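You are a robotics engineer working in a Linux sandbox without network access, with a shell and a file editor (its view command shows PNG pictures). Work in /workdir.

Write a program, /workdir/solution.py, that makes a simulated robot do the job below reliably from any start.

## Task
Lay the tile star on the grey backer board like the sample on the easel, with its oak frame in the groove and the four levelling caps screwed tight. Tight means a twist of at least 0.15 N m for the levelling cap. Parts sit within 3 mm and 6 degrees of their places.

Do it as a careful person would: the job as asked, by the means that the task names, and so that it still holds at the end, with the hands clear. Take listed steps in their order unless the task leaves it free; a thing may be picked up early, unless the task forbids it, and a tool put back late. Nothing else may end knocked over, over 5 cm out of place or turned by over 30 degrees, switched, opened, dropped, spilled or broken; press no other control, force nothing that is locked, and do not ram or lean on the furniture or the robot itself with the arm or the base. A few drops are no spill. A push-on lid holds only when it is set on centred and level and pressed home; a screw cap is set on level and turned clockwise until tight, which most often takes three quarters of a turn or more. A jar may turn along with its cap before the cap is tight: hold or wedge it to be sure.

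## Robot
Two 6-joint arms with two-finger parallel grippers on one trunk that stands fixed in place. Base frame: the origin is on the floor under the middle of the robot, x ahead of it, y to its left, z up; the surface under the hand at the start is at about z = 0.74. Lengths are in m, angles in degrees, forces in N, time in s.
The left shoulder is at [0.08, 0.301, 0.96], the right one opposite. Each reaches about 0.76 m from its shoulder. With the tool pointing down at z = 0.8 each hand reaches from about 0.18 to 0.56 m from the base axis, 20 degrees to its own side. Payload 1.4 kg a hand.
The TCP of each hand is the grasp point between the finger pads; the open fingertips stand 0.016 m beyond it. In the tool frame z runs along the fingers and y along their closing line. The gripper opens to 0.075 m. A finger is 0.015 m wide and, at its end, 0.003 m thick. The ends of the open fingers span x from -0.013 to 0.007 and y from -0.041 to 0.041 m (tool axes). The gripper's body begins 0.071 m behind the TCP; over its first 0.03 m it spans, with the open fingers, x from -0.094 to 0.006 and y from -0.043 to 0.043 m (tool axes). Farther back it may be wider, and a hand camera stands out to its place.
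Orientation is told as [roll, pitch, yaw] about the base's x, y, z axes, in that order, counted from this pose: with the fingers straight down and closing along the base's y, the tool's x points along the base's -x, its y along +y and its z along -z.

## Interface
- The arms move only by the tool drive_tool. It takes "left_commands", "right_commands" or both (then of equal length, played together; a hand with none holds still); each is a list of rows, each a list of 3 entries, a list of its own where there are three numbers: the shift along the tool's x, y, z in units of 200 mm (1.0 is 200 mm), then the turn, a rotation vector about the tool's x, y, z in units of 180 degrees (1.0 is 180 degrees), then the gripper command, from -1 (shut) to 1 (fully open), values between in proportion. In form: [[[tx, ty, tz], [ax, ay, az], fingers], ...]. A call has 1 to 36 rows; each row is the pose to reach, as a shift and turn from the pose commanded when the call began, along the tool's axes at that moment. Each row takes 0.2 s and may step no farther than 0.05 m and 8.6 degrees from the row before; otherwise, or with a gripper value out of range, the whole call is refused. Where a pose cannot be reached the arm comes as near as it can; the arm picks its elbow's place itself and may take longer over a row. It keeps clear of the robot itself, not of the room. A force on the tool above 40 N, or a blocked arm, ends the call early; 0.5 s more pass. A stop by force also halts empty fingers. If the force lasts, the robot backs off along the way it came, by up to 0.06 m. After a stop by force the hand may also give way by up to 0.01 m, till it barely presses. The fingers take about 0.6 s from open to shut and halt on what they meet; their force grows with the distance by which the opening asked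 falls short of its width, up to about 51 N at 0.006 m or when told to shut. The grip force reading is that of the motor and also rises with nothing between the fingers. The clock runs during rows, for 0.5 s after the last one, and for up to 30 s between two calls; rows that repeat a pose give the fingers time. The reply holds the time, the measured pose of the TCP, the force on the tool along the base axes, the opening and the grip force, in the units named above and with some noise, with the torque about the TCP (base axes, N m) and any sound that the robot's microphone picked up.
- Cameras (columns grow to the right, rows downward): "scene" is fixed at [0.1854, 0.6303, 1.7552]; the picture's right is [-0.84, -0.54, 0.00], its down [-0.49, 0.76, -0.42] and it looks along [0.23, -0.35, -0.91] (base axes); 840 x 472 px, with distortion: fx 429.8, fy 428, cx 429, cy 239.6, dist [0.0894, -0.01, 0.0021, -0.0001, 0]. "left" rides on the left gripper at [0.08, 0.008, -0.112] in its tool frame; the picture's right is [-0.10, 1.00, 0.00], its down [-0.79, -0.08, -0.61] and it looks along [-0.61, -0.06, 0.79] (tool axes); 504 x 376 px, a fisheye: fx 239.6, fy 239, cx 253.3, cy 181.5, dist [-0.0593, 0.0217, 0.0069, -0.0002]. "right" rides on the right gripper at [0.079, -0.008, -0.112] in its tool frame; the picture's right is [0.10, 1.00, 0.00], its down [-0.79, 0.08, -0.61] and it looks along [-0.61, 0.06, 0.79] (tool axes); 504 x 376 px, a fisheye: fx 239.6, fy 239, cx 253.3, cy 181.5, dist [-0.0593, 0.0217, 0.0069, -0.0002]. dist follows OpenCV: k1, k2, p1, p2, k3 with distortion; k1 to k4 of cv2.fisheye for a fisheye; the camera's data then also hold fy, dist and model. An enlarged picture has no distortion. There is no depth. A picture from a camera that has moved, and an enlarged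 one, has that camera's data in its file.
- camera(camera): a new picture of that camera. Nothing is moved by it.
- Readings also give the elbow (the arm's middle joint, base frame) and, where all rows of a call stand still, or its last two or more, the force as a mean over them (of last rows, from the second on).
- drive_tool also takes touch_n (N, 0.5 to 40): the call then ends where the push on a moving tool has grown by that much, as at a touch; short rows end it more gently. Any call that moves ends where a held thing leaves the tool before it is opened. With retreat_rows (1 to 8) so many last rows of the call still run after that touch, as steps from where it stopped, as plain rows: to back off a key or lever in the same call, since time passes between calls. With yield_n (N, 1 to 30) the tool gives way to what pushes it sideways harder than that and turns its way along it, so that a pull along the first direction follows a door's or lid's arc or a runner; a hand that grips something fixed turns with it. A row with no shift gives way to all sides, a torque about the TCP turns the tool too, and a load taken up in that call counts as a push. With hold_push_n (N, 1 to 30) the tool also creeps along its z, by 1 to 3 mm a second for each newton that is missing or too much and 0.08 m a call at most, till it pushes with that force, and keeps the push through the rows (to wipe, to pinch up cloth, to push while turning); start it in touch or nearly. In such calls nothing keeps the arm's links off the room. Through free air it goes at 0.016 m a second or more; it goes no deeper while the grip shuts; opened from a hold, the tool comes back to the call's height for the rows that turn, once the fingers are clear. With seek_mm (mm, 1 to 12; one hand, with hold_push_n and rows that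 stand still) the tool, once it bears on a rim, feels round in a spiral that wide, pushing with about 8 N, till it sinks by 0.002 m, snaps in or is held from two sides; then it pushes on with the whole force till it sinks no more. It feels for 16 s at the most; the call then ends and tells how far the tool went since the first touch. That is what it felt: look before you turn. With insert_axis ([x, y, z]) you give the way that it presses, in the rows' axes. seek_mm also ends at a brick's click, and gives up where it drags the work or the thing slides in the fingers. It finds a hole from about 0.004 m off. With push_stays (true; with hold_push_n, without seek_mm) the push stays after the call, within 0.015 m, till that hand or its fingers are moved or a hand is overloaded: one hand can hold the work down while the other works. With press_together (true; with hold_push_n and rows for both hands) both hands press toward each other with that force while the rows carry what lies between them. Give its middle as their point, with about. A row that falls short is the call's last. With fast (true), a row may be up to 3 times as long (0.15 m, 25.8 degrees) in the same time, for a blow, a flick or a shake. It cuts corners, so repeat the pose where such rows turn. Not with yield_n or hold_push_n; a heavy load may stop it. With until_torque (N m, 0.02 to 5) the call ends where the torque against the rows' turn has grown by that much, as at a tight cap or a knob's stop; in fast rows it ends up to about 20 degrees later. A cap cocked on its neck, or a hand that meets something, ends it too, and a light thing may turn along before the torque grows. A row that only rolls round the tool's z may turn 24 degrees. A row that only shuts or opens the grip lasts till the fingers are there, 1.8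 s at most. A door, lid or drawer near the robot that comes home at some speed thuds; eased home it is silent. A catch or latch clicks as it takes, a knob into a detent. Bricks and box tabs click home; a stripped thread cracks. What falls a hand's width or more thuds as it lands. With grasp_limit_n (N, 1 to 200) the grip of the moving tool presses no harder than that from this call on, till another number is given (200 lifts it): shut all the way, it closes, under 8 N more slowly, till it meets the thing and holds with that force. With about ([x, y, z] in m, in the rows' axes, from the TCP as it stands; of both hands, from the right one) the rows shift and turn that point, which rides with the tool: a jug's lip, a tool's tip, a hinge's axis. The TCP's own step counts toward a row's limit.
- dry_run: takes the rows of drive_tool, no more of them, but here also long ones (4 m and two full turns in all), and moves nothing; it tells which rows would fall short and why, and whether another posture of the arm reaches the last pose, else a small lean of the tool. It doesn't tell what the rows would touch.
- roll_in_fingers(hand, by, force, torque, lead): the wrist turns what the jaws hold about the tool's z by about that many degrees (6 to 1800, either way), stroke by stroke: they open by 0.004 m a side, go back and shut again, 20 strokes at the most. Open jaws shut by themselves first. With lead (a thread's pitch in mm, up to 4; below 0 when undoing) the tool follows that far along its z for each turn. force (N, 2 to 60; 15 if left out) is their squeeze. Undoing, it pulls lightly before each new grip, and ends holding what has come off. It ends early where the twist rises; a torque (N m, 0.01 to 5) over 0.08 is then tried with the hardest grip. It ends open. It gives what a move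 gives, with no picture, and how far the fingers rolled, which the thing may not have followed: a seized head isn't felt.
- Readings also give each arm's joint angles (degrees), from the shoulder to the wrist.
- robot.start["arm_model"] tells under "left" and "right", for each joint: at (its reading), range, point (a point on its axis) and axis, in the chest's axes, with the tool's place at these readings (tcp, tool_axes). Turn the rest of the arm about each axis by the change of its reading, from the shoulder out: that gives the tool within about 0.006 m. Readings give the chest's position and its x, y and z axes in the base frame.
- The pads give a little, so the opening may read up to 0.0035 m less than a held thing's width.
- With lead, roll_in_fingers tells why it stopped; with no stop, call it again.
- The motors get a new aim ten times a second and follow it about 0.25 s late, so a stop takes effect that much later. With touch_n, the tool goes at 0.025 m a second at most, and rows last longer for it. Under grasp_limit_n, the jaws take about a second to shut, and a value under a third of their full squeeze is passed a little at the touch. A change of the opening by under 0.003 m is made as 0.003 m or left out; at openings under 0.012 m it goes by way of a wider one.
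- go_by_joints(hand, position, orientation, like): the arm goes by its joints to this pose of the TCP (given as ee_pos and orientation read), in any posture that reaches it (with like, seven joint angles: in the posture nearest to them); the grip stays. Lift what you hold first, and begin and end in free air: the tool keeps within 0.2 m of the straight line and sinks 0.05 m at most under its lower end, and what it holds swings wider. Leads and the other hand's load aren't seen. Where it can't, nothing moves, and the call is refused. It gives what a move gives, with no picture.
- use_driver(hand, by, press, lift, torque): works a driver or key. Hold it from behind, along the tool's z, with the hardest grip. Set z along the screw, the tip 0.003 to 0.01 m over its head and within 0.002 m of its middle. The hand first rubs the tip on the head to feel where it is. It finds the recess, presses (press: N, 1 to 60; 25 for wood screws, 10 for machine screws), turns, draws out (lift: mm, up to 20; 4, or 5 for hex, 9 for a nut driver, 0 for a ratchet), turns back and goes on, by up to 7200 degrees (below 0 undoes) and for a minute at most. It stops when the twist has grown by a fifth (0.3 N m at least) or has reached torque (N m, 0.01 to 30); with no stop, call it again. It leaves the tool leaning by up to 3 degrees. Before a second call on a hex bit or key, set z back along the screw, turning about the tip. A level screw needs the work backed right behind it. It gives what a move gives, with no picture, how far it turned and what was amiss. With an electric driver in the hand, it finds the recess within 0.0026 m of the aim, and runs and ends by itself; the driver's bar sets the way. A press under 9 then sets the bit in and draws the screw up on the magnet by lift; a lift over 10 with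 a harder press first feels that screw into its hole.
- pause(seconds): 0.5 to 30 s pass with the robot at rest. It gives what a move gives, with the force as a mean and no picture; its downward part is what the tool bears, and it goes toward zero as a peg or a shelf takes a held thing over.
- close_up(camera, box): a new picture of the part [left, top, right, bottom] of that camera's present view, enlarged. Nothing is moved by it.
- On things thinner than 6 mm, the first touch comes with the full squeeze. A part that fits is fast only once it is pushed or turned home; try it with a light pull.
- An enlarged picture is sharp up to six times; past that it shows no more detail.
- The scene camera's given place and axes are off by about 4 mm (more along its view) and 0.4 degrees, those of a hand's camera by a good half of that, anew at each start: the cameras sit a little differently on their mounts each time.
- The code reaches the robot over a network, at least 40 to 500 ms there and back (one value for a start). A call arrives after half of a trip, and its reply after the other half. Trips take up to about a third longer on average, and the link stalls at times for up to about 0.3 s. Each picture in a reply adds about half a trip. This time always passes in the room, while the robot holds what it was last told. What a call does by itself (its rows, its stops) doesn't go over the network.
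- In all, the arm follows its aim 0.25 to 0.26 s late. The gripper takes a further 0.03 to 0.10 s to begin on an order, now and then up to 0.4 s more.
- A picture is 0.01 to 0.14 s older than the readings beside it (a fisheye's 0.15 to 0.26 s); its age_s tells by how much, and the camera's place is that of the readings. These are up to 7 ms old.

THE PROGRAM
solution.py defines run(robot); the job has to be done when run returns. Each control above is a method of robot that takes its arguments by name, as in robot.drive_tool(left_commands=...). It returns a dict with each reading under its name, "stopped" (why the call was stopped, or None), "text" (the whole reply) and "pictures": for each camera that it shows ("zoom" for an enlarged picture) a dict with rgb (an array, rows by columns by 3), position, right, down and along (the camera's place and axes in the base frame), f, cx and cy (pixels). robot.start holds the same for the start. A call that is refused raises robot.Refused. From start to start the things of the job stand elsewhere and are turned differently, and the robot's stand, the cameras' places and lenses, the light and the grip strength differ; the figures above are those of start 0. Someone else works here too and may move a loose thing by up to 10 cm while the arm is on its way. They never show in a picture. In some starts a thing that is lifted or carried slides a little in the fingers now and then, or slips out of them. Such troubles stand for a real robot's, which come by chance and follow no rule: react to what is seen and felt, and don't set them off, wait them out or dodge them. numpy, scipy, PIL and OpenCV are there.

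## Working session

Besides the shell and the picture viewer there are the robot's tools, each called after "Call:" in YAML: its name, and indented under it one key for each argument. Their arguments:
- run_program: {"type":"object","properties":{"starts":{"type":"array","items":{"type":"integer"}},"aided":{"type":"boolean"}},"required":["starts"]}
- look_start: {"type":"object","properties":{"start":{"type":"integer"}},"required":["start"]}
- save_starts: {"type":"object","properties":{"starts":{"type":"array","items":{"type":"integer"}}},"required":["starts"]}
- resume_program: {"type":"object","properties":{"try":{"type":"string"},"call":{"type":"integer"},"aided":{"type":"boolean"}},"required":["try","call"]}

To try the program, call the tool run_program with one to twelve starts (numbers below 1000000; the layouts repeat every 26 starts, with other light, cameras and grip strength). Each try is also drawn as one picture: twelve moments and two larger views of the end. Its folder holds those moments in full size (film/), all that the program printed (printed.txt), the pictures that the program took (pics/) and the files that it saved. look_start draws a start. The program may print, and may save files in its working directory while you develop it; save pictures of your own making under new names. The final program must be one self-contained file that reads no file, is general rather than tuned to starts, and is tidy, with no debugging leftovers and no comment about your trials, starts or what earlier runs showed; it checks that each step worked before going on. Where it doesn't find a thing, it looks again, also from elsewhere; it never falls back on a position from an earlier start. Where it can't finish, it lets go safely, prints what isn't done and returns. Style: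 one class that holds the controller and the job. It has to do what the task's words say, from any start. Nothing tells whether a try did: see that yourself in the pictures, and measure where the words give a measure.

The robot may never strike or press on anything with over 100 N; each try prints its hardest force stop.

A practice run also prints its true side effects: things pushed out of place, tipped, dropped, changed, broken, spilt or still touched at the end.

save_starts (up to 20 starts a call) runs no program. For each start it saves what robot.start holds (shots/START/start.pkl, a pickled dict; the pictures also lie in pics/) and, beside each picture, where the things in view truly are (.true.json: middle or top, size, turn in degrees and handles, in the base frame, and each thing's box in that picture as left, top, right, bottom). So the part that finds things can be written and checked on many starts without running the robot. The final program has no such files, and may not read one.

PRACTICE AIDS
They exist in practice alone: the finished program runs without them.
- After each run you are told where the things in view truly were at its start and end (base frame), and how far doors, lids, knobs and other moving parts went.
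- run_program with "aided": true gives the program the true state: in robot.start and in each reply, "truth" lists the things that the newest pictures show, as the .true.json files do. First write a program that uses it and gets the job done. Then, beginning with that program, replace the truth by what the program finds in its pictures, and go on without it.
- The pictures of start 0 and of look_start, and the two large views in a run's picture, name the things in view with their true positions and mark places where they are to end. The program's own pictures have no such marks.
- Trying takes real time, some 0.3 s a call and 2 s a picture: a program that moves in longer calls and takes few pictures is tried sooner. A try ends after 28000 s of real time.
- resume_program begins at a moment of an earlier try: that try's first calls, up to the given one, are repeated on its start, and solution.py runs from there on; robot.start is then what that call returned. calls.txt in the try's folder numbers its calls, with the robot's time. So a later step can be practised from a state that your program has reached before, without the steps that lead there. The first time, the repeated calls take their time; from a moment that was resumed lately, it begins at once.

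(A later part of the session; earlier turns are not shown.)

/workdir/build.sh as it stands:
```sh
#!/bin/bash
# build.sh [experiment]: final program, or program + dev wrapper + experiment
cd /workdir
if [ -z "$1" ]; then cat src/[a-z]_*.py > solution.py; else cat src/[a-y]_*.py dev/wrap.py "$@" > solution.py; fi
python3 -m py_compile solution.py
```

```bash
cd /workdir && cat src/e_plan.py
```

```text
    # ---- Keeping clear ----

    def obstacles(self, *ignored):
        """The blocks that stand on the table or beside it. Laid tiles count smaller, as a finger goes between them."""
        blocks = self.easel_blocks() + [self.board_block(), block(np.eye(4), (-0.1, -0.44, 0), (0.165, 0.44, 0.865))]
        laid = [part.pose for part in self.parts if part.placed and part.kind in TILES]
        blocks += [block(frame, (-0.023, -0.023, 0), (0.023, 0.023, 0.01)) for frame in [self.board, *laid]]
        for quarter in range(4):
            cross = self.board @ pose(rz(quarter * np.pi / 2)) @ shift(PITCH / 2, PITCH / 2)
            blocks += [block(cross, np.array(half) * [-MM, -MM, 0], np.array(half) * MM)
                       for half in ((13, 1.8, 5), (1.8, 13, 5), (3, 3, 22))]
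            blocks.append(block(cross @ shift(83 * MM, 83 * MM), (-0.006, -0.006, 0), (0.006, 0.006, 0.005)))
        return blocks + [part_block(part.kind, part.pose) for part in self.parts
                         if not (part.placed and part.kind in TILES or any(part is other for other in ignored))]

    def clearance(self, hand, tool, opening, blocks, load=()):
        """The least gap between the blocks and an arm, with the points of a load given in the tool's frame."""
        fingers = FINGER_POINTS[:, :3] + np.outer(FINGER_POINTS[:, 3], [0, opening / 2, 0])
        bulk = np.r_[PALM_POINTS, apply(self.arms[hand].mount, CAMERA_POINTS)]
        points = apply(tool, np.r_[fingers, bulk, np.reshape(load, (-1, 3))])
        margins = np.r_[0.03 * (TIP - fingers[:, 2]), np.full(len(bulk), 3 * MM), np.zeros(len(load))]
        joints = arm_chain(hand, arm_joints(hand, tool)[0])[0]
        links = np.r_[np.linspace(joints[2], joints[3], 5), joints[4:5], [apply(tool, [-0.044, 0, -0.13])]]
        points, margins = np.r_[points, links], np.r_[margins, np.full(len(links), 0.045)]
        least = (points[:, 2] - TABLE - margins + 5 * MM * (np.arange(len(points)) < len(fingers))).min()
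        for tall in (True, False):
            near = [each for each in blocks if (each[1].max() > 0.11) == tall
                    and (tall or np.linalg.norm(each[0][:3, 3] - tool[:3, 3]) < 0.3)]
            low = tall | (points[:, 2] - margins < TABLE + 0.07)
            least = min(least, (gaps(points[low], near) - margins[low]).min(initial=1.0))
        return least

    def route(self, hand, goal, opening, load=(), ignored=()):
        """Poses through which a swing to the goal keeps clear of everything, or None."""
        start, blocks = self.true_tool(hand), self.obstacles(*ignored)
        need = min(8 * MM, *(0.7 * self.clearance(hand, end, opening, blocks, load) for end in (start, goal)))

        def drawn_back(tool, rise, back):
            return shift(*UP * rise - rz(self.bearing(hand, tool[:3, 3]))[:, 0] * back) @ tool

        def clear(first, second):
            q = [arm_joints(hand, tool)[0] for tool in (first, second)]
            count = int(max(np.linalg.norm((second - first)[:3, 3]) / 0.02, np.abs(q[1] - q[0]).max() / 0.1)) + 2
            return self.ease(hand, second) > -3 * MM and all(
                self.clearance(hand, arm_chain(hand, between)[2], opening, blocks, load) >= need
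                for between in np.linspace(*q, count + 1)[1:])

        ways = [[]] + [[drawn_back(start, rise, out), drawn_back(goal, rise, back)]
                       for rise in (0.015, 0.04, 0.08, 0.14) for out, back in product((0, 0.06, 0.15), repeat=2)]
        for way in ways:
            stops = [start, *way, goal]
            if all(clear(*leg) for leg in zip(stops, stops[1:])):
                return stops[1:]
        return None

    # ---- Planning ----

    def grasps(self, kind):
        """The ways to hold a part, cheapest first: the tool's pose in its frame as it is taken, and once it hangs."""
        leans = np.array([0, 10, 20, 28, 36, 42, 47, 50]) * DEG
        if kind == "strip":
            ways = product(leans, np.array([-70, -45, -22, 0, 22, 45, 70, 85]) * MM,
                           np.array([0, -12, 12, -24, 24, -36, 36]) * DEG, (0, 2))
        elif kind == "cap":
            ways = product(leans, [0], [0], np.arange(0, 4, 0.25))
        else:
            ways = product(leans, np.array([0, 17]) * MM, [0], range(4))
        result = []
        for lean, back, roll, quarter in ways:
            tool = self.tool_pose((-back, 0, 0), 0, lean) @ shift(-3 * MM * np.sin(lean), 0, -TIP)
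            tool = shift(z=GRIP_HEIGHT[kind] - apply(tool, [6.1 * MM, 0, TIP])[2]) @ tool
            turn = pose(rz(quarter * np.pi / 2))
            result.append(SimpleNamespace(
                tool=turn @ turned(rx(roll), SIZE[kind] * [0, 0, 0.75]) @ tool, grip=turn @ tool,
                way=(lean, back, quarter % (4 / SYMMETRY[kind])), plain=not roll and quarter < 4 / SYMMETRY[kind],
                cost=(lean / (45 * DEG)) ** 2 + (roll / (12 * DEG)) ** 2 + (back / 0.3 / SIZE[kind][0]) ** 2))
        return sorted(result, key=lambda grasp: grasp.cost)

    def strain(self, hand, tools, opening, blocks, slack=0.0):
        """What it costs to bring a hand to these poses: more near the limits, and infinite where it cannot be done."""
        ease = room = 1.0
        for tool in tools:
            ease = min(ease, self.ease(hand, tool))
            if ease < -slack or tool[1, 3] * SIDE[hand] < -0.2:
                return np.inf
        for tool in tools:
            room = min(room, self.clearance(hand, tool, opening, blocks))
            if room < 1 * MM - slack:
                return np.inf
        return 1.5 * np.exp(-ease / 0.015) + 4 * np.exp(-room / 0.0025)

    def table_strain(self, hand, kind, tool, blocks):
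        """The cost of taking or leaving a part on the table, and the opening that suits."""
        tools = [shift(z=rise) @ tool for rise in (0, 0.015, HOVER)]
        cost = self.strain(hand, tools, OPENING[kind], blocks)
        narrow = OPENING[kind] - 9 * MM
        if cost <= 0.5 or self.ease(hand, tool) < 0:
            return cost, OPENING[kind]
        return min((cost, OPENING[kind]), (0.5 + self.strain(hand, tools, narrow, blocks), narrow))

    def filled(self, kind, quarter):
        return any(slot.part and (slot.kind, slot.quarter) == (kind, quarter % 4) for slot in self.slots)

    def seating(self, slot, grip, tilt, attempt=0):
        """The steps that bring a held part home: its pose and the force on it in the slot's frame, and the rows."""
        if slot.kind == "strip":
            return self.strip_seating(slot, tilt)
        return self.cap_seating(attempt) if slot.kind == "cap" else self.tile_seating(slot, grip)

    @staticmethod
    def cap_seating(attempt):
        """Rub a cap over its stem till it drops on, and start its thread. Each attempt aims a little elsewhere."""
        aside = rz(2.4 * attempt)[:, 0] * np.sqrt(attempt) * 0.7 * MM
        steps = [(pose(rz(20 * DEG), aside + rise * UP), 0 * UP, rows) for rise, rows in ((0.024, 0), (0.012, 4))]
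        for k in range(9):
            way = rz(k * np.pi / 4)[:, 0]
            steps.append((pose(rz((20 - 3 * k) * DEG), aside + 1.2 * MM * way + 0.009 * UP), 0.4 * way - UP, 1 + (k == 0)))
        return steps + [(pose(rz(-turn * DEG), THREAD * UP), -3 * UP, 3) for turn in (10, 20)]

    def tile_seating(self, slot, grip):
        """Set a tile down short of the spacers and slide it up to them; one between two spacers goes in edge first."""
        x, y, z = np.eye(3)
        outward = x if slot.kind == "blue" else x + y
        pinched = np.round(np.abs(grip[:3, 1])) * (0.7 if slot.kind == "green" else -0.7 * x)
        fence = sum((rz(k * np.pi / 2)[:, 0] for k in range(1 if slot.kind == "blue" else 2)
                     if self.filled("strip", slot.quarter + k)), np.zeros(3))
        short, home = shift(*(3.5 * outward - 2.5 * fence) * MM), shift(*-0.6 * MM * outward)
        entry = short @ shift(y=3.5 * MM) @ turned(rx(6.5 * DEG), -0.028 * y) if slot.kind == "blue" else short
        steps = [(shift(z=0.028) @ entry, 0 * z, 0), (shift(z=0.007) @ entry, 0 * z, 5)]
        if fence.any():
            dipped = entry @ turned(Rotation.from_rotvec(np.cross(z, fence) * 6.5 * DEG).as_matrix(), 0.028 * fence)
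            way = ((13, -4.5, 4), (13, 1, 3), (2, 0.5, 4)) if slot.kind == "blue" else ((8, -4.5, 4), (1, -3.5, 3), (0, 0.5, 4))
            steps = [(shift(*(rise * z + out * fence) * MM) @ dipped, 0 * z, rows)
                     for rise, out, rows in ((27, -4.5, 0), *way)]
        steps += [(entry, -1.2 * z, 4), (entry, -1.5 * z, 1)]
        if slot.kind == "blue":
            steps += [(shift(y=-4.1 * MM) @ entry, -1.5 * z - 2.5 * y, 5), (shift(y=-0.6 * MM) @ short, -2 * z - 2 * y, 4)]
        return steps + [(home, -1.5 * z - 3 * outward, 5), (home, -1.2 * z - 0.3 * outward + pinched, 2)]

    def strip_seating(self, slot, tilt):
        """Dip a strip's inner edge into the groove, slide it up to the tiles, which squares them, and press it home.

        Where its tail meets another strip, the tail goes in first. Where reach is short it stays tilted.
        The last step pulls it outward, which only a strip in the groove withstands.
        A steeply tilted strip does not fit into the groove, and is set on the edge of the bed instead.
        """
        x, y, z = np.eye(3)
        tilted = turned(rx(-tilt), 0.006 * y)
        if tilt == STEEP:
            return [(shift(-2.5 * MM, 2.8 * MM, rise * MM) @ tilted, -force * z, rows)
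                    for rise, force, rows in ((32, 0, 0), (11, 0, 6), (5, 1.5, 5), (5, 1, 1))]
        upright = tilted if tilt > STRIP_TILTS[0] else shift()
        boxed = self.filled("strip", slot.quarter - 1)
        entry = shift(3.5 * MM) @ turned(ry(-1.5 * DEG), -0.095 * x) @ tilted if boxed else shift(-4.5 * MM) @ tilted
        aside, rest = (-8, 5 - 6 * np.sin(tilt)) if self.filled("blue", slot.quarter) else (-3, 4)
        steps = [(shift(0, out * MM, rise * MM) @ entry, force, rows) for out, rise, force, rows in (
            (aside, 30, 0 * z, 0), (aside, 12, 0 * z, 4), (aside, rest, -1.0 * z, 4), (0, 3, -1.5 * z + 4 * y, 7),
            (0, 0, -3.5 * z + 2 * y, 4))]
        if boxed:
            steps += [(shift(-4 * MM) @ entry, -2 * z + y - 3.5 * x, 5), (tilted, -4 * z + y - 2 * x, 4)]
        else:
            steps += [(upright, -1.5 * z + 3.5 * x, 6), (upright, -4 * z + y + x, 4)]
        return steps + [(upright, -4 * z - y, 4), (upright, -1.5 * z - 3 * y, 5)]

    @staticmethod
    def caging(grip):
        """How to work a strip from the bed into the groove: the tool's pose at a fingertip, and that tip's way.

        The strip leans on the outer finger, while the inner one slides over the bed and pushes its foot off the edge.
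        """
        roll = STEEP + 7 * DEG
        corner = np.array([6.1 * MM, np.sign(grip[1, 1]) * CAGE / 2, TIP])
        turn, along = rx(-roll) @ grip[:3, :3], apply(grip, corner)[0] - 3 * MM
        return pose(turn, -turn @ corner), [shift(along, y * MM, 6.3 * MM) for y in (13.5, 5.5, 12)]

    def ending(self, hand, grip, slots, blocks, slack=0.0):
        """The easiest way to bring a part that is held so into one of the slots, or None."""
        options = []
        for slot in slots:
            frame, count = self.board @ slot.frame, SYMMETRY[slot.kind]
            tilts = [0.0]
            if slot.kind == "strip":
                tilts = [STEEP] if slot.early and not self.filled("blue", slot.quarter) else STRIP_TILTS
            for turn, tilt in product(np.arange(count) * 2 * np.pi / count, tilts):
                alike = pose(rz(turn)) @ grip
                if self.ease(hand, frame @ pose(rx(-tilt)) @ alike) > -10 * MM - slack:
                    steps = self.seating(slot, alike, tilt)[::-1]
                    tools = [frame @ step @ alike for step, _, _ in steps[:-1:len(steps) // 5 + 1] + steps[-1:]]
                    if tilt == STEEP:
                        tool, way = self.caging(alike)
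                        tools.append(frame @ shift(z=3 * MM) @ way[1] @ tool)
                    cost = (tilt / (12 * DEG)) ** 2 + self.strain(hand, tools, RELEASE[slot.kind], blocks, slack)
                    cost += slot.kind == "strip" and self.filled("strip", slot.quarter - 1)
                    options.append(SimpleNamespace(hand=hand, grip=alike, cost=cost, slot=slot, tilt=tilt))
        return min((option for option in options if option.cost < np.inf), key=lambda option: option.cost, default=None)

    def direct_way(self, parts, slots):
        """The cheapest way to pick one of the parts up so that it can be seated without letting go, or None."""
        blocks, around = self.obstacles(), [self.obstacles(part) for part in parts]
        best, least, endings = None, np.inf, {}
        for grasp, hand in product(self.grasps(parts[0].kind), SIDE):
            if grasp.cost >= least:
                break
            for part, others in zip(parts, around):
                if endings.get((hand, grasp.way), True) is None:
                    break
                cost, opening = self.table_strain(hand, part.kind, part.pose @ grasp.tool, others)
                if cost + grasp.cost < least:
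                    if (hand, grasp.way) not in endings:
                        endings[hand, grasp.way] = self.ending(hand, grasp.grip, slots, blocks)
                    ending = endings[hand, grasp.way]
                    if ending and cost + grasp.cost + ending.cost < least:
                        least = cost + grasp.cost + ending.cost
                        best = SimpleNamespace(hand=hand, part=part, tool=grasp.tool, grip=grasp.grip, opening=opening)
        return best

    def beginnings(self, part, count=6):
        """The easiest ways to pick a part up."""
        blocks, result = self.obstacles(part), []
        for grasp, hand in product(self.grasps(part.kind), SIDE):
            if len(result) == count and grasp.cost > result[-1].cost:
                break
            cost, opening = self.table_strain(hand, part.kind, part.pose @ grasp.tool, blocks)
            if cost < np.inf:
                result.append(SimpleNamespace(hand=hand, part=part, tool=grasp.tool, grip=grasp.grip, opening=opening,
                                              cost=cost + grasp.cost))
                result = sorted(result, key=lambda start: start.cost)[:count]
        return result

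    def sweeps(self, slot):
        """The ways to turn a cap on its stem: hand, grip, and the yaws from which and to which a stroke goes."""
        blocks, frame, result = self.obstacles(slot.part), self.board @ slot.frame, []
        for hand, grasp in product(SIDE, self.grasps("cap")):
            if grasp.plain:
                yaws = self.bearing(hand, frame[:3, 3]) - yaw_of(frame) + np.arange(70, -71, -10) * DEG
                free = "".join("+" if self.strain(hand, [frame @ pose(rz(yaw), rise * UP) @ grasp.grip for rise in (0, 0.015)],
                                                  0.036, blocks) < 2 else " " for yaw in yaws)
                run = max(free.split(), key=len, default="")
                if len(run) > 3:
                    result.append(SimpleNamespace(hand=hand, grip=grasp.grip, first=yaws[free.index(run)],
                                                  span=(len(run) - 1) * 10 * DEG, cost=20 / len(run) + grasp.cost))
        return result

    def facing(self, hand, kind, frame, grip):
        """Of the grips that are alike on a part at this pose, the one that points most nearly away from the arm."""
        step = 2 * np.pi / SYMMETRY[kind]
        off = yaw_of(frame @ grip @ pose(DOWN)) - self.bearing(hand, frame[:3, 3])
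        return pose(rz(-step * round(off / step))) @ grip

    def room_for(self, kind, frame, blocks):
        """The gap between a part at this pose and the blocks; below zero where it leaves the known tabletop."""
        points = apply(frame, FOOTPRINT[kind])
        local = apply(inverse(self.board), points)[:, :2]
        inside = np.all((local >= self.extent[0]) & (local <= self.extent[1]))
        return gaps(points, blocks).min() if inside else -1.0

    def spots(self, part, shunned=None):
        """Free poses on the table for a part, with their costs: roomy and handy ones first."""
        blocks, result = self.obstacles(part), []
        yaws = np.arange(0, 360 / SYMMETRY[part.kind], 30) * DEG
        for x, y in product(*(np.arange(low, high, 0.025) for low, high in self.extent.T)):
            place = apply(self.board, (x, y, 3 * MM - BED_HEIGHT))
            reach = np.hypot(place[0] - 0.06, abs(place[1]) - 0.3)
            if not 0.22 < reach < 0.6 or gaps(place[None], blocks)[0] < 0.03:
                continue
            cost = ((reach - 0.4) / 0.15) ** 2 + np.linalg.norm(place - part.pose[:3, 3]) / 0.4
            if shunned is not None:
                cost += 20 * np.exp(-np.linalg.norm(place - shunned) / 0.1) + 20 * np.exp(-np.hypot(x, y) / 0.1)
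            for yaw in yaws:
                room = self.room_for(part.kind, flat(place, TABLE, yaw), blocks)
                if room > 0.012:
                    result.append((cost + 3 * np.exp(-room / 0.02), flat(place, TABLE, yaw)))
        return sorted(result, key=lambda spot: spot[0])

    def staging(self, part, holds, endings=(), shunned=None):
        """Where to set a part down from one of the holds, so that it can be taken again for one of the endings."""
        blocks, options = self.obstacles(part), []

        def easiest(ways, frame):
            grips = [self.facing(way.hand, part.kind, frame, way.grip) for way in ways]
            costs = [self.table_strain(way.hand, part.kind, frame @ grip, blocks)[0] + way.cost
                     for way, grip in zip(ways, grips)]
            return min(zip(costs, ways, grips), key=lambda option: option[0], default=(0.0,))

        for cost, frame in self.spots(part, shunned):
            cost += easiest(endings, frame)[0]
            if cost < np.inf:
                more, hold, grip = easiest(holds, frame)
                if more < np.inf:
                    options.append(SimpleNamespace(hold=hold, frame=frame, grip=grip, cost=cost + more))
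            if len(options) == 40:
                break
        return min(options, key=lambda option: option.cost, default=None)

    def endings(self, slots, count=4, bare=False):
        """For each hand, the easiest ways to seat a part in one of the slots; with bare, as if no parts lay about."""
        blocks, result = self.obstacles(*self.loose() * bare), []
        for hand in SIDE:
            best = []
            for grasp in self.grasps(slots[0].kind):
                if grasp.plain and (len(best) < count or grasp.cost < best[-1].cost):
                    ending = self.ending(hand, grasp.grip, slots, blocks)
                    if ending:
                        ending.cost += grasp.cost
                        best = sorted(best + [ending], key=lambda option: option.cost)[:count]
            result += best
        return result

    def slides(self, part):
        """Ways for a part to slide to where it is freer and nearer: cost, the point to press on, and its poses.

        A strip is drawn almost lengthwise, so that it stays standing.
        """
        top, blocks, result = UP * SIZE[part.kind][2], self.obstacles(part), []
        if part.kind == "strip":
            moves = [(top + [end * 0.08, 0, 0], end * rz(angle)[:, 0], angle / 6)
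                     for end, angle in product((1, -1), np.array([0, 8, -8, 16, -16]) * DEG)]
        else:
            ways = [rz(yaw_of(self.board) - yaw_of(part.pose) + angle)[:, 0] for angle in np.arange(0, 360, 15) * DEG]
            moves = [(top + way * 0.28 * (SIZE[part.kind][0] - 0.015), way, 0.0) for way in ways]
        least = min(gaps(apply(part.pose, FOOTPRINT[part.kind]), blocks).min() - 2 * MM, 5 * MM)
        for point, way, turn in moves:
            poses = [part.pose]
            for count in range(1, 11):
                poses = poses + [poses[-1] @ shift(*way * 0.02) @ turned(rz(turn), point)]
                room = self.room_for(part.kind, poses[-1], blocks)
                if room < least:
                    break
                x, y, _ = apply(poses[-1], point)
                beyond = max(np.hypot(x - 0.06, abs(y) - 0.3) - 0.59, 0)
                if count > 1:
                    result.append((beyond / 0.02 + max(0.035 - room, 0) / 0.008 + count / 8, point, poses))
        return sorted(result, key=lambda slide: slide[0])

    def dragging(self, part):
        """How to draw a part that cannot be picked up under the shut fingertips, or None."""
        blocks = self.obstacles(part)
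        corners = np.array(list(product((-5 * MM, 6.1 * MM), (-2.9 * MM, 2.9 * MM), (TIP,))))
        stances = list(product(SIDE, np.array([0, 20, 35, 45, 52, 58]) * DEG, np.array([0, 90, -90]) * DEG,
                               np.array([0, 25, -25]) * DEG))
        options = []
        for cost, point, poses in self.slides(part):
            if options and cost > min(option.cost for option in options) - 1:
                break
            place = apply(part.pose, point)
            for hand, lean, spin, yaw in stances:
                turn = rz(self.bearing(hand, place) + yaw) @ ry(-lean) @ rz(spin) @ DOWN
                tips = corners @ turn.T
                grip = inverse(part.pose) @ pose(turn, place - tips[tips[:, 2] < tips[:, 2].min() + 0.1 * MM].mean(0))
                tools = [shift(z=0.02) @ each @ grip for each in (poses[0], poses[-1])] + [each @ grip for each in poses[::-2]]
                total = cost + (lean / (60 * DEG)) ** 2 + self.strain(hand, [poses[0] @ grip] + tools, 0.0, blocks)
                if total < np.inf:
                    options.append(SimpleNamespace(hand=hand, part=part, grip=grip, point=point, poses=poses, cost=total))
        return min(options, key=lambda option: option.cost, default=None)
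```

```bash
cd /workdir && cat src/g_hold.py; cat dev/wrap.py dev/all.py dev/res.py dev/e20.py
```

```text
    # ---- Handling parts ----

    def go(self, hand, goal, opening=None):
        """Bring a hand to a pose on a clear way, with its fingers at an opening unless they hold something."""
        for other, arm in self.arms.items():
            if other != hand and not arm.parked:
                self.park(other)
        arm = self.arms[hand]
        held = arm.held
        load = apply(held.pose, PART_POINTS[held.part.kind]) if held else ()
        way = self.route(hand, goal, arm.opening if held else max(opening, arm.opening), load, [held and held.part])
        if way is None:
            raise Setback("there is no clear way")
        arm.parked = False
        for stops in (way, [goal]):
            self.swing(hand, stops, None if held else 2 * opening / OPEN - 1)
            off = np.linalg.norm((self.true_tool(hand) - goal)[:3, 3])
            if not 0.008 < off < 0.025:
                break
        if off > 0.012:
            raise Setback("the hand did not get there")

    def lift(self, hand, height=HOVER):
        tool = self.true_tool(hand)
        self.slide(hand, [shift(z=rise) @ tool for rise in (0.012, height)], pace=5 * MM)

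    def look_at(self, hand, kind):
        return self.look(hand, WIDE_VIEW if kind == "strip" else NEAR_VIEW, margin=7)

    def find_again(self, hand, part):
        """The pose of a part just below the hand. Where it is not there, its surroundings are put in doubt."""
        view = self.look_at(hand, part.kind)
        found = self.refit(view, part)
        self.robot.say('seen', round(found.score, 2), round(found.share, 2), tw(inverse(part.pose) @ found.pose))
        if not found.good or self.pattern_differs(view, part.kind, found.pose):
            self.forget(part)
            self.doubts.append(part.pose[:3, 3])
            self.lift(hand, 0.025)
            raise Setback("a part is not where it was")
        part.pose = flat(found.pose[:2, 3], part.pose[2, 3], yaw_of(found.pose))
        return found.pose

    def pick(self, start):
        """Take a part and lift it."""
        hand, part = start.hand, start.part
        arm = self.arms[hand]
        self.go(hand, shift(z=HOVER) @ part.pose @ start.tool, start.opening)
        seen = self.find_again(hand, part)
        self.slide(hand, [shift(z=SIZE[part.kind][2] - GRIP_HEIGHT[part.kind] + 5 * MM) @ seen @ start.tool], pace=6 * MM)
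        self.slide(hand, [seen @ start.tool], pace=3 * MM)
        self.robot.say('down', ((self.true_tool(hand) - seen @ start.tool)[:3, 3] / MM).round(1))
        if (self.true_tool(hand) - seen @ start.tool)[2, 3] < 3 * MM:
            self.set_fingers(hand, 0.0)
        if abs(arm.opening - HELD_OPENING[part.kind]) > 2.5 * MM:
            self.set_fingers(hand, start.opening)
            self.lift(hand)
            self.doubts.append(part.pose[:3, 3])
            raise Setback("the fingers did not get hold")
        off = to_twist(inverse(self.true_tool(hand)) @ seen @ start.tool) * [0, 1, 0, 1, 0, 1]
        taken = from_twist(off) @ inverse(start.grip)
        arm.held = SimpleNamespace(part=part, pose=taken, taken=taken, plain=inverse(start.grip))
        self.slide(hand, [shift(z=0.012) @ seen @ start.tool, shift(z=HOVER) @ seen @ start.tool], pace=6 * MM)

    def rename_grip(self, hand, grip):
        """Count the held part's frame so that the tool has about this pose in it, as far as its symmetry allows."""
        held = self.arms[hand].held
        step = 2 * np.pi / SYMMETRY[held.part.kind]
        turn = pose(rz(-step * round(yaw_of(grip @ held.pose) / step)))
        held.pose, held.taken, held.plain = held.pose @ turn, held.taken @ turn, held.plain @ turn

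    def let_go(self, hand, opening):
        arm = self.arms[hand]
        frame, part = self.true_tool(hand) @ arm.held.pose, arm.held.part
        arm.held = None
        self.set_fingers(hand, opening)
        self.lift(hand)
        return part, frame

    def put_down(self, hand, spot):
        """Set the held part on a free spot of the table."""
        held = self.arms[hand].held
        self.rename_grip(hand, spot.grip)
        grip = inverse(held.pose)
        if self.table_strain(hand, held.part.kind, spot.frame @ grip, self.obstacles(held.part))[0] == np.inf:
            grip = spot.grip
        self.go(hand, shift(z=HOVER) @ spot.frame @ grip)
        self.bear(hand, grip, [(shift(z=0.008) @ spot.frame, 0 * UP, 5), (spot.frame, -1.5 * UP, 4),
                               (spot.frame, -1.0 * UP, 1)])
        part, frame = self.let_go(hand, OPENING[held.part.kind] - 9 * MM)
        part.pose = flat(frame[:2, 3], TABLE, yaw_of(frame))
        self.find_again(hand, part)

    def put_aside(self, hand):
        held = self.arms[hand].held
        spot = self.staging(held.part, [SimpleNamespace(hand=hand, grip=inverse(held.plain), cost=0.0)])
        if spot is None:
            raise Unfinished("there is no room to set a part down")
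        self.put_down(hand, spot)

    def drag(self, way):
        """Press the shut fingertips on a part and draw it along."""
        hand, part = way.hand, way.part
        self.go(hand, shift(z=0.02) @ part.pose @ way.grip, 0.0)
        before = part.pose
        found = self.refit(self.look_at(hand, part.kind), part)
        self.robot.say('drag', round(found.score, 2), round(found.share, 2), tw(inverse(part.pose) @ found.pose))
        if found.share > 0.4 and not found.good:
            self.doubts.append(before[:3, 3])
            raise Setback("a part is not where it was")
        start = found.pose if found.share > 0.4 else before
        poses = [start @ inverse(before) @ each @ shift(*way.point) for each in way.poses]
        steps = [(shift(z=0.006) @ poses[0], 0 * UP, 4), (poses[0], -3 * UP, 4)]
        steps += [(second, unit((second - first)[:3, 3]) - 3 * UP, 3) for first, second in zip(poses, poses[1:])]
        self.bear(hand, shift(*-way.point) @ way.grip, steps + [(poses[-1], -2 * UP, 2)])
        frame = self.true_tool(hand) @ inverse(way.grip)
        part.pose = flat(frame[:2, 3], TABLE, yaw_of(frame))
        self.doubts.append(part.pose[:3, 3])
        self.lift(hand, 0.025)

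    def seat(self, hand, slots):
        """Bring the held part home in the easiest of the slots, and let go."""
        held = self.arms[hand].held
        part = held.part
        ending = self.ending(hand, inverse(held.plain), slots, self.obstacles(part))
        if ending is None:
            raise Setback("the part cannot be seated as it is held")
        slot = ending.slot
        self.robot.say('SEAT', part.kind, slot.quarter, hand, round(np.arccos(-ending.grip[2, 2]) / DEG), round(ending.tilt / DEG), round(ending.cost, 1))
        self.rename_grip(hand, ending.grip)
        self.go(hand, self.board @ slot.frame @ self.seating(slot, ending.grip, ending.tilt)[0][0] @ inverse(held.pose))
        for attempt in range(10 if part.kind == "cap" else 3):
            view = self.look_at(hand, part.kind)
            if not self.fit_held(view):
                raise Setback("the part sits awry in the fingers")
            frame, grip = self.fit_board(view) @ slot.frame, inverse(held.pose)
            if not self.ending(hand, grip, [slot], self.obstacles(part), slack=4 * MM):
                raise Setback("the part has slid too far in the fingers")
            steps = [(frame @ step, frame[:3, :3] @ force, rows)
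                     for step, force, rows in self.seating(slot, grip, ending.tilt, attempt)]
            self.slide(hand, [steps[0][0] @ grip], pace=4 * MM)
            self.bear(hand, grip, steps[1:])
            miss = inverse(steps[-1][0]) @ self.true_tool(hand) @ held.pose
            self.robot.say('miss', tw(miss))
            if self.is_home(part.kind, miss):
                break
            self.slide(hand, [shift(z=0.012) @ self.true_tool(hand), steps[0][0] @ grip], pace=5 * MM)
        else:
            self.suspect = True
            raise Setback("the part does not go home")
        if part.kind == "strip":
            self.relax(hand)
        if ending.tilt == STEEP:
            self.ease_in(hand, frame)
        else:
            self.let_go(hand, RELEASE[part.kind])
        slot.part, part.placed, self.inspected = part, True, False
        part.pose = self.board @ slot.frame @ shift(z=THREAD * (part.kind == "cap"))
        view = self.look_at(hand, part.kind)
        board = self.fit_board(view)
        fits = [(each, self.fit_laid(view, board, each)) for each in self.slots if each.part and not each.tight]
        self.robot.say('END', *[f"{each.kind[0]}{each.quarter}:{found.score:.2f}/{found.share:.1f}/{found.miss / MM:.1f}" + (str(tw(inverse(each.part.pose) @ found.pose)) if each is slot else '') for each, found in fits if found.share > 0.5 or each is slot])
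        self.suspect = any(found.share > 0.5 and not found.in_place for _, found in fits)

    @staticmethod
    def is_home(kind, miss):
        """Whether a part that misses its last step by this much has gone home."""
        gone = apply(miss, FOOTPRINT[kind]) - FOOTPRINT[kind]
        if kind == "strip":
            return abs(gone[:, 2].mean()) < 3.2 * MM and np.all(np.abs(gone) < np.array([7, 8, 4.5]) * MM)
        return gone[:, 2].max() < 2.8 * MM and np.abs(miss[:2, 3]).max() < 6 * MM

    def ease_in(self, hand, frame):
        """Let go of a strip that leans on the edge of the bed, and work it into the groove between the fingers.

        Fingers that stand wider than they are told would close on the strip as soon as both touch it.
        """
        arm = self.arms[hand]
        tool, way = self.caging(inverse(arm.held.pose))
        ready, pushed, back = (frame @ place for place in way)
        arm.held = None
        self.set_fingers(hand, CAGE)
        arm.grip = max(arm.grip, 2 * (arm.opening + 0.2 * MM) / OPEN - 1)
        outward = -frame[:3, 1]
        self.bear(hand, tool, [(ready, 0 * UP, 8), (ready, -1.6 * UP, 4), (ready, 0.7 * outward - 1.5 * UP, 3),
                               (pushed, outward - 1.5 * UP, 16), (pushed, 1.8 * outward - 1.7 * UP, 6)])
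        self.robot.peek(self, hand, frame, 'pushed')
        self.bear(hand, tool, [(shift(z=2 * MM) @ back, 0 * UP, 8)])
        self.robot.peek(self, hand, frame, 'back')
        self.set_fingers(hand, 32 * MM)
        self.lift(hand)

    def tighten(self, slot):
        """Turn a cap clockwise, stroke by stroke, till two strokes in a row end on the twist asked for."""
        sweep = min(self.sweeps(slot), key=lambda option: option.cost, default=None)
        if sweep is None:
            raise Unfinished("a cap cannot be reached to turn it")
        hand, grip, rows = sweep.hand, sweep.grip, int(sweep.span / (7 * DEG)) + 1
        self.go(hand, self.board @ slot.frame @ pose(rz(sweep.first), 0.022 * UP) @ grip, RELEASE["cap"])
        frame = self.fit_board(self.look_at(hand, "cap")) @ slot.frame
        stops = 0
        while stops < 2 and slot.turned < 1.6 * THREAD_TURN:
            rise = (1 * MM + THREAD * max(1 - slot.turned / THREAD_TURN, 0)) * UP
            first, last = (frame @ pose(rz(yaw), rise) for yaw in (sweep.first, sweep.first - sweep.span))
            self.slide(hand, [first @ grip], pace=13 * MM if slot.turned else 4 * MM)
            self.set_fingers(hand, 0.0)
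            reply = self.bear(hand, grip, [(last, -1.0 * UP, rows)], until_torque=TIGHT)
            gone = sweep.span - to_twist(inverse(last @ grip) @ self.true_tool(hand))[:3] @ grip[2, :3]
            slot.turned += gone
            stops = stops * (gone < 25 * DEG) + 1 if reply["stopped"] else 0
            if stops: self.robot.say('stop', round(gone / DEG), round(slot.turned / DEG), self.arms[hand].opening)
            self.relax(hand)
            self.set_fingers(hand, RELEASE["cap"])
        self.lift(hand, 0.025)
        if stops < 2:
            raise Unfinished("a cap does not get tight")
        slot.tight, slot.part.pose = True, self.board @ slot.frame


# ======== dev wrapper ========
import sys, pickle, time, traceback, copy
class Log:
    def __init__(s,robot): s.r=robot;s.L=[];s.Refused=robot.Refused;s.start=robot.start;s.add('start',{},robot.start);s.base=0;s.C={};s.S=[];s.T=[]
    def add(s,n,k,r):
        d={a:b for a,b in r.items() if a not in('pictures',)}
        d['pictures']={c:{a:b for a,b in p.items() if a!='rgb'} for c,p in r.get('pictures',{}).items()}
        s.L.append((n,k,d))
    def __getattr__(s,n):
        def f(**k):
            r=getattr(s.r,n)(**k);s.add(n,k,r);return r
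        return f
    def say(s,*a): s.T.append(' '.join(map(str,(s.ncalls(),*a))))
    def peek(s,J,h,F,t): J.look(h,[150,40,355,245]);s.say('peek',t,max((apply(inverse(F)@J.true_tool(h),[0.006,k*J.arms[h].opening/2,TIP])/MM for k in(1,-1)),key=lambda p:p[1]),J.arms[h].opening,round(J.ease(h,J.true_tool(h))/MM))
    def note(s,**k): s.L.append(('note',k,{}))
    def ncalls(s): return s.base+sum(n not in('note','start') for n,_,_ in s.L)
    def state(s,J): return pickle.dumps({k:([] if k=='sightings' else v) for k,v in J.__dict__.items() if k not in('robot','last') and not callable(v)})
    def keep(s,J,tag=''): s.C[s.ncalls()]=(tag,s.state(J))
    def restore(s,run,call):
        J=TileStar.__new__(TileStar);J.__dict__.update(pickle.loads(pickle.load(open(f'/workdir/runs/{run}/keep.pkl','rb'))[call][1]));J.robot=s;s.base=call;return J
    def save(s): open('say.txt','w').write('\n'.join(s.T)+'\n');pickle.dump(s.L,open('log.pkl','wb'));pickle.dump(s.C,open('keep.pkl','wb'));pickle.dump(s.S,open('snaps.pkl','wb'))
_look=TileStar.look
def _logged_look(J,hand,box=WIDE_VIEW,margin=11):
    v=_look(J,hand,box,margin);rb=J.robot;rb.S.append((rb.ncalls(),sys._getframe(1+(margin!=11)).f_code.co_name,hand,dict(rb.L[-1][2]['pictures']['zoom'],margin=margin),rb.state(J)));return v
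TileStar.look=_logged_look
_follow=TileStar.follow
def _logged_follow(J,hand,path,grips=None,springs=None,**k):
    a=J.arms[hand];q0=a.q;c0=arm_joints(hand,a.aim)[0];r=_follow(J,hand,path,grips,springs,**k)
    if not springs and a.in_sync: J.robot.note(tag='follow',hand=hand,q0=q0,c0=c0,path=np.array(path),cmd=arm_joints(hand,a.aim)[0],q=a.q,held=a.held and a.held.part.kind)
    if r['stopped'] and 'torque grew' not in r['stopped'] or 'out of reach' in r['text']: J.robot.say('STOP',r['stopped'],[l[:150] for l in r['text'].split('\n') if 'reach' in l])
    if 'sound' in r['text'] or 'crack' in r['text']: J.robot.say('SOUND',[l for l in r['text'].split('\n') if 'sound' in l or 'crack' in l])
    return r
TileStar.follow=_logged_follow
np.set_printoptions(precision=2,suppress=True,linewidth=200)
def tw(T): return (to_twist(T)[[3,4,5,0,1,2]]/[MM,MM,MM,DEG,DEG,DEG]).round(1)
def run(robot):
    global print
    rb=Log(robot);print=lambda *a:(rb.say('!!',*a),sys.stdout.write(' '.join(map(str,(rb.ncalls(),*a)))+'\n'))
    try: main(rb)
    finally: rb.save()
def main(rb):
    TileStar(rb).do_job()
def main(rb):
    J=rb.restore(RUN,CALL)
    try:
        if STEPS:
            for k in range(STEPS):
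                rb.keep(J)
                try: J.step()
                except Setback as e: print('Setback',e)
        else: J.work()
    except Unfinished as e: print('Not finished',e)
def from_snap(rb,run,snap,call,aimcall=None):
    S=pickle.load(open(f'/workdir/runs/{run}/snaps.pkl','rb'));s=[s for s in S if s[0]==snap][-1]
    J=TileStar.__new__(TileStar);J.__dict__.update(pickle.loads(s[4]));J.robot=rb;rb.base=call;J.take_reply(rb.start)
    if aimcall:
        L=[l for l in pickle.load(open(f'/workdir/runs/{run}/log.pkl','rb')) if l[0] not in('note','start')];base=S[-1][0]-max(i+1 for i,l in enumerate(L) if l[0]=='close_up')
        J.arms[s[2]].aim=J.tool_reading(L[aimcall-1-base][2],s[2])
    return J,s[2]
def main(rb):
    J,h=from_snap(rb,'026_start4',78,81,80);a=J.arms[h];F=J.board@J.slots[8].frame;P=a.held.pose;a.held=None
    def see(t): J.look(h,NEAR_VIEW);rb.say(t,tw(inverse(F)@J.true_tool(h)@P))
    see('relaxed');J.set_fingers(h,19*MM);see('19');J.set_fingers(h,34*MM);see('34')
    T=J.true_tool(h);back=F[:3,:3]@rx(-20*DEG)[:,2]
    J.slide(h,[shift(*back*0.012)@T],pace=4*MM);see('12');J.slide(h,[shift(*back*0.035)@T],pace=5*MM);see('35')
    rb.pause(seconds=2);see('end')
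```

```bash
cd /workdir && ./build.sh dev/all.py && echo ok && cat sv.py ed.py | head -80
```

```text
ok
# sv.py run call... : pictures of looks at these calls, with the model overlaid
from dev.off import *
run=sys.argv[1];get,idx=snaps(run);ims=[]
for c in sys.argv[2:]:
    k=min(range(len(idx)),key=lambda k:abs(idx[k][0]-int(c)));J,v=get(k);items=[]
    h=J.arms[v.hand].held
    if h: items.append((EDGES[h.part.kind],J.true_tool(v.hand)@h.pose,''))
    if os.environ.get('M'):
        items+=[(EDGES['board'],J.board,'')]+[(EDGES[p.kind],p.pose,'') for p in J.parts if not(h and p is h.part)]
    im=draw(J,v,items,mask=False);cv2.putText(im,f'{v.call} {v.fn}',(5,25),0,.8,(0,255,0),2);ims.append(im)
grid(ims,cols=int(os.environ.get('C',3)),w=int(os.environ.get('W',400)))
def sub(f,a,b):
    f='/workdir/src/'+f;s=open(f).read();assert s.count(a)==1,(f,s.count(a),a);open(f,'w').write(s.replace(a,b))
def meth(f,name,new):
    import re
    f='/workdir/src/'+f;s=open(f).read();m=re.search(r'(    @staticmethod\n)?    def '+name+r'\(.*?(?=\n\n    (def |@static|# ----)|\n*\Z)',s,re.S);assert m,name
    open(f,'w').write(s[:m.start()]+new.strip('\n')+s[m.end():])
```

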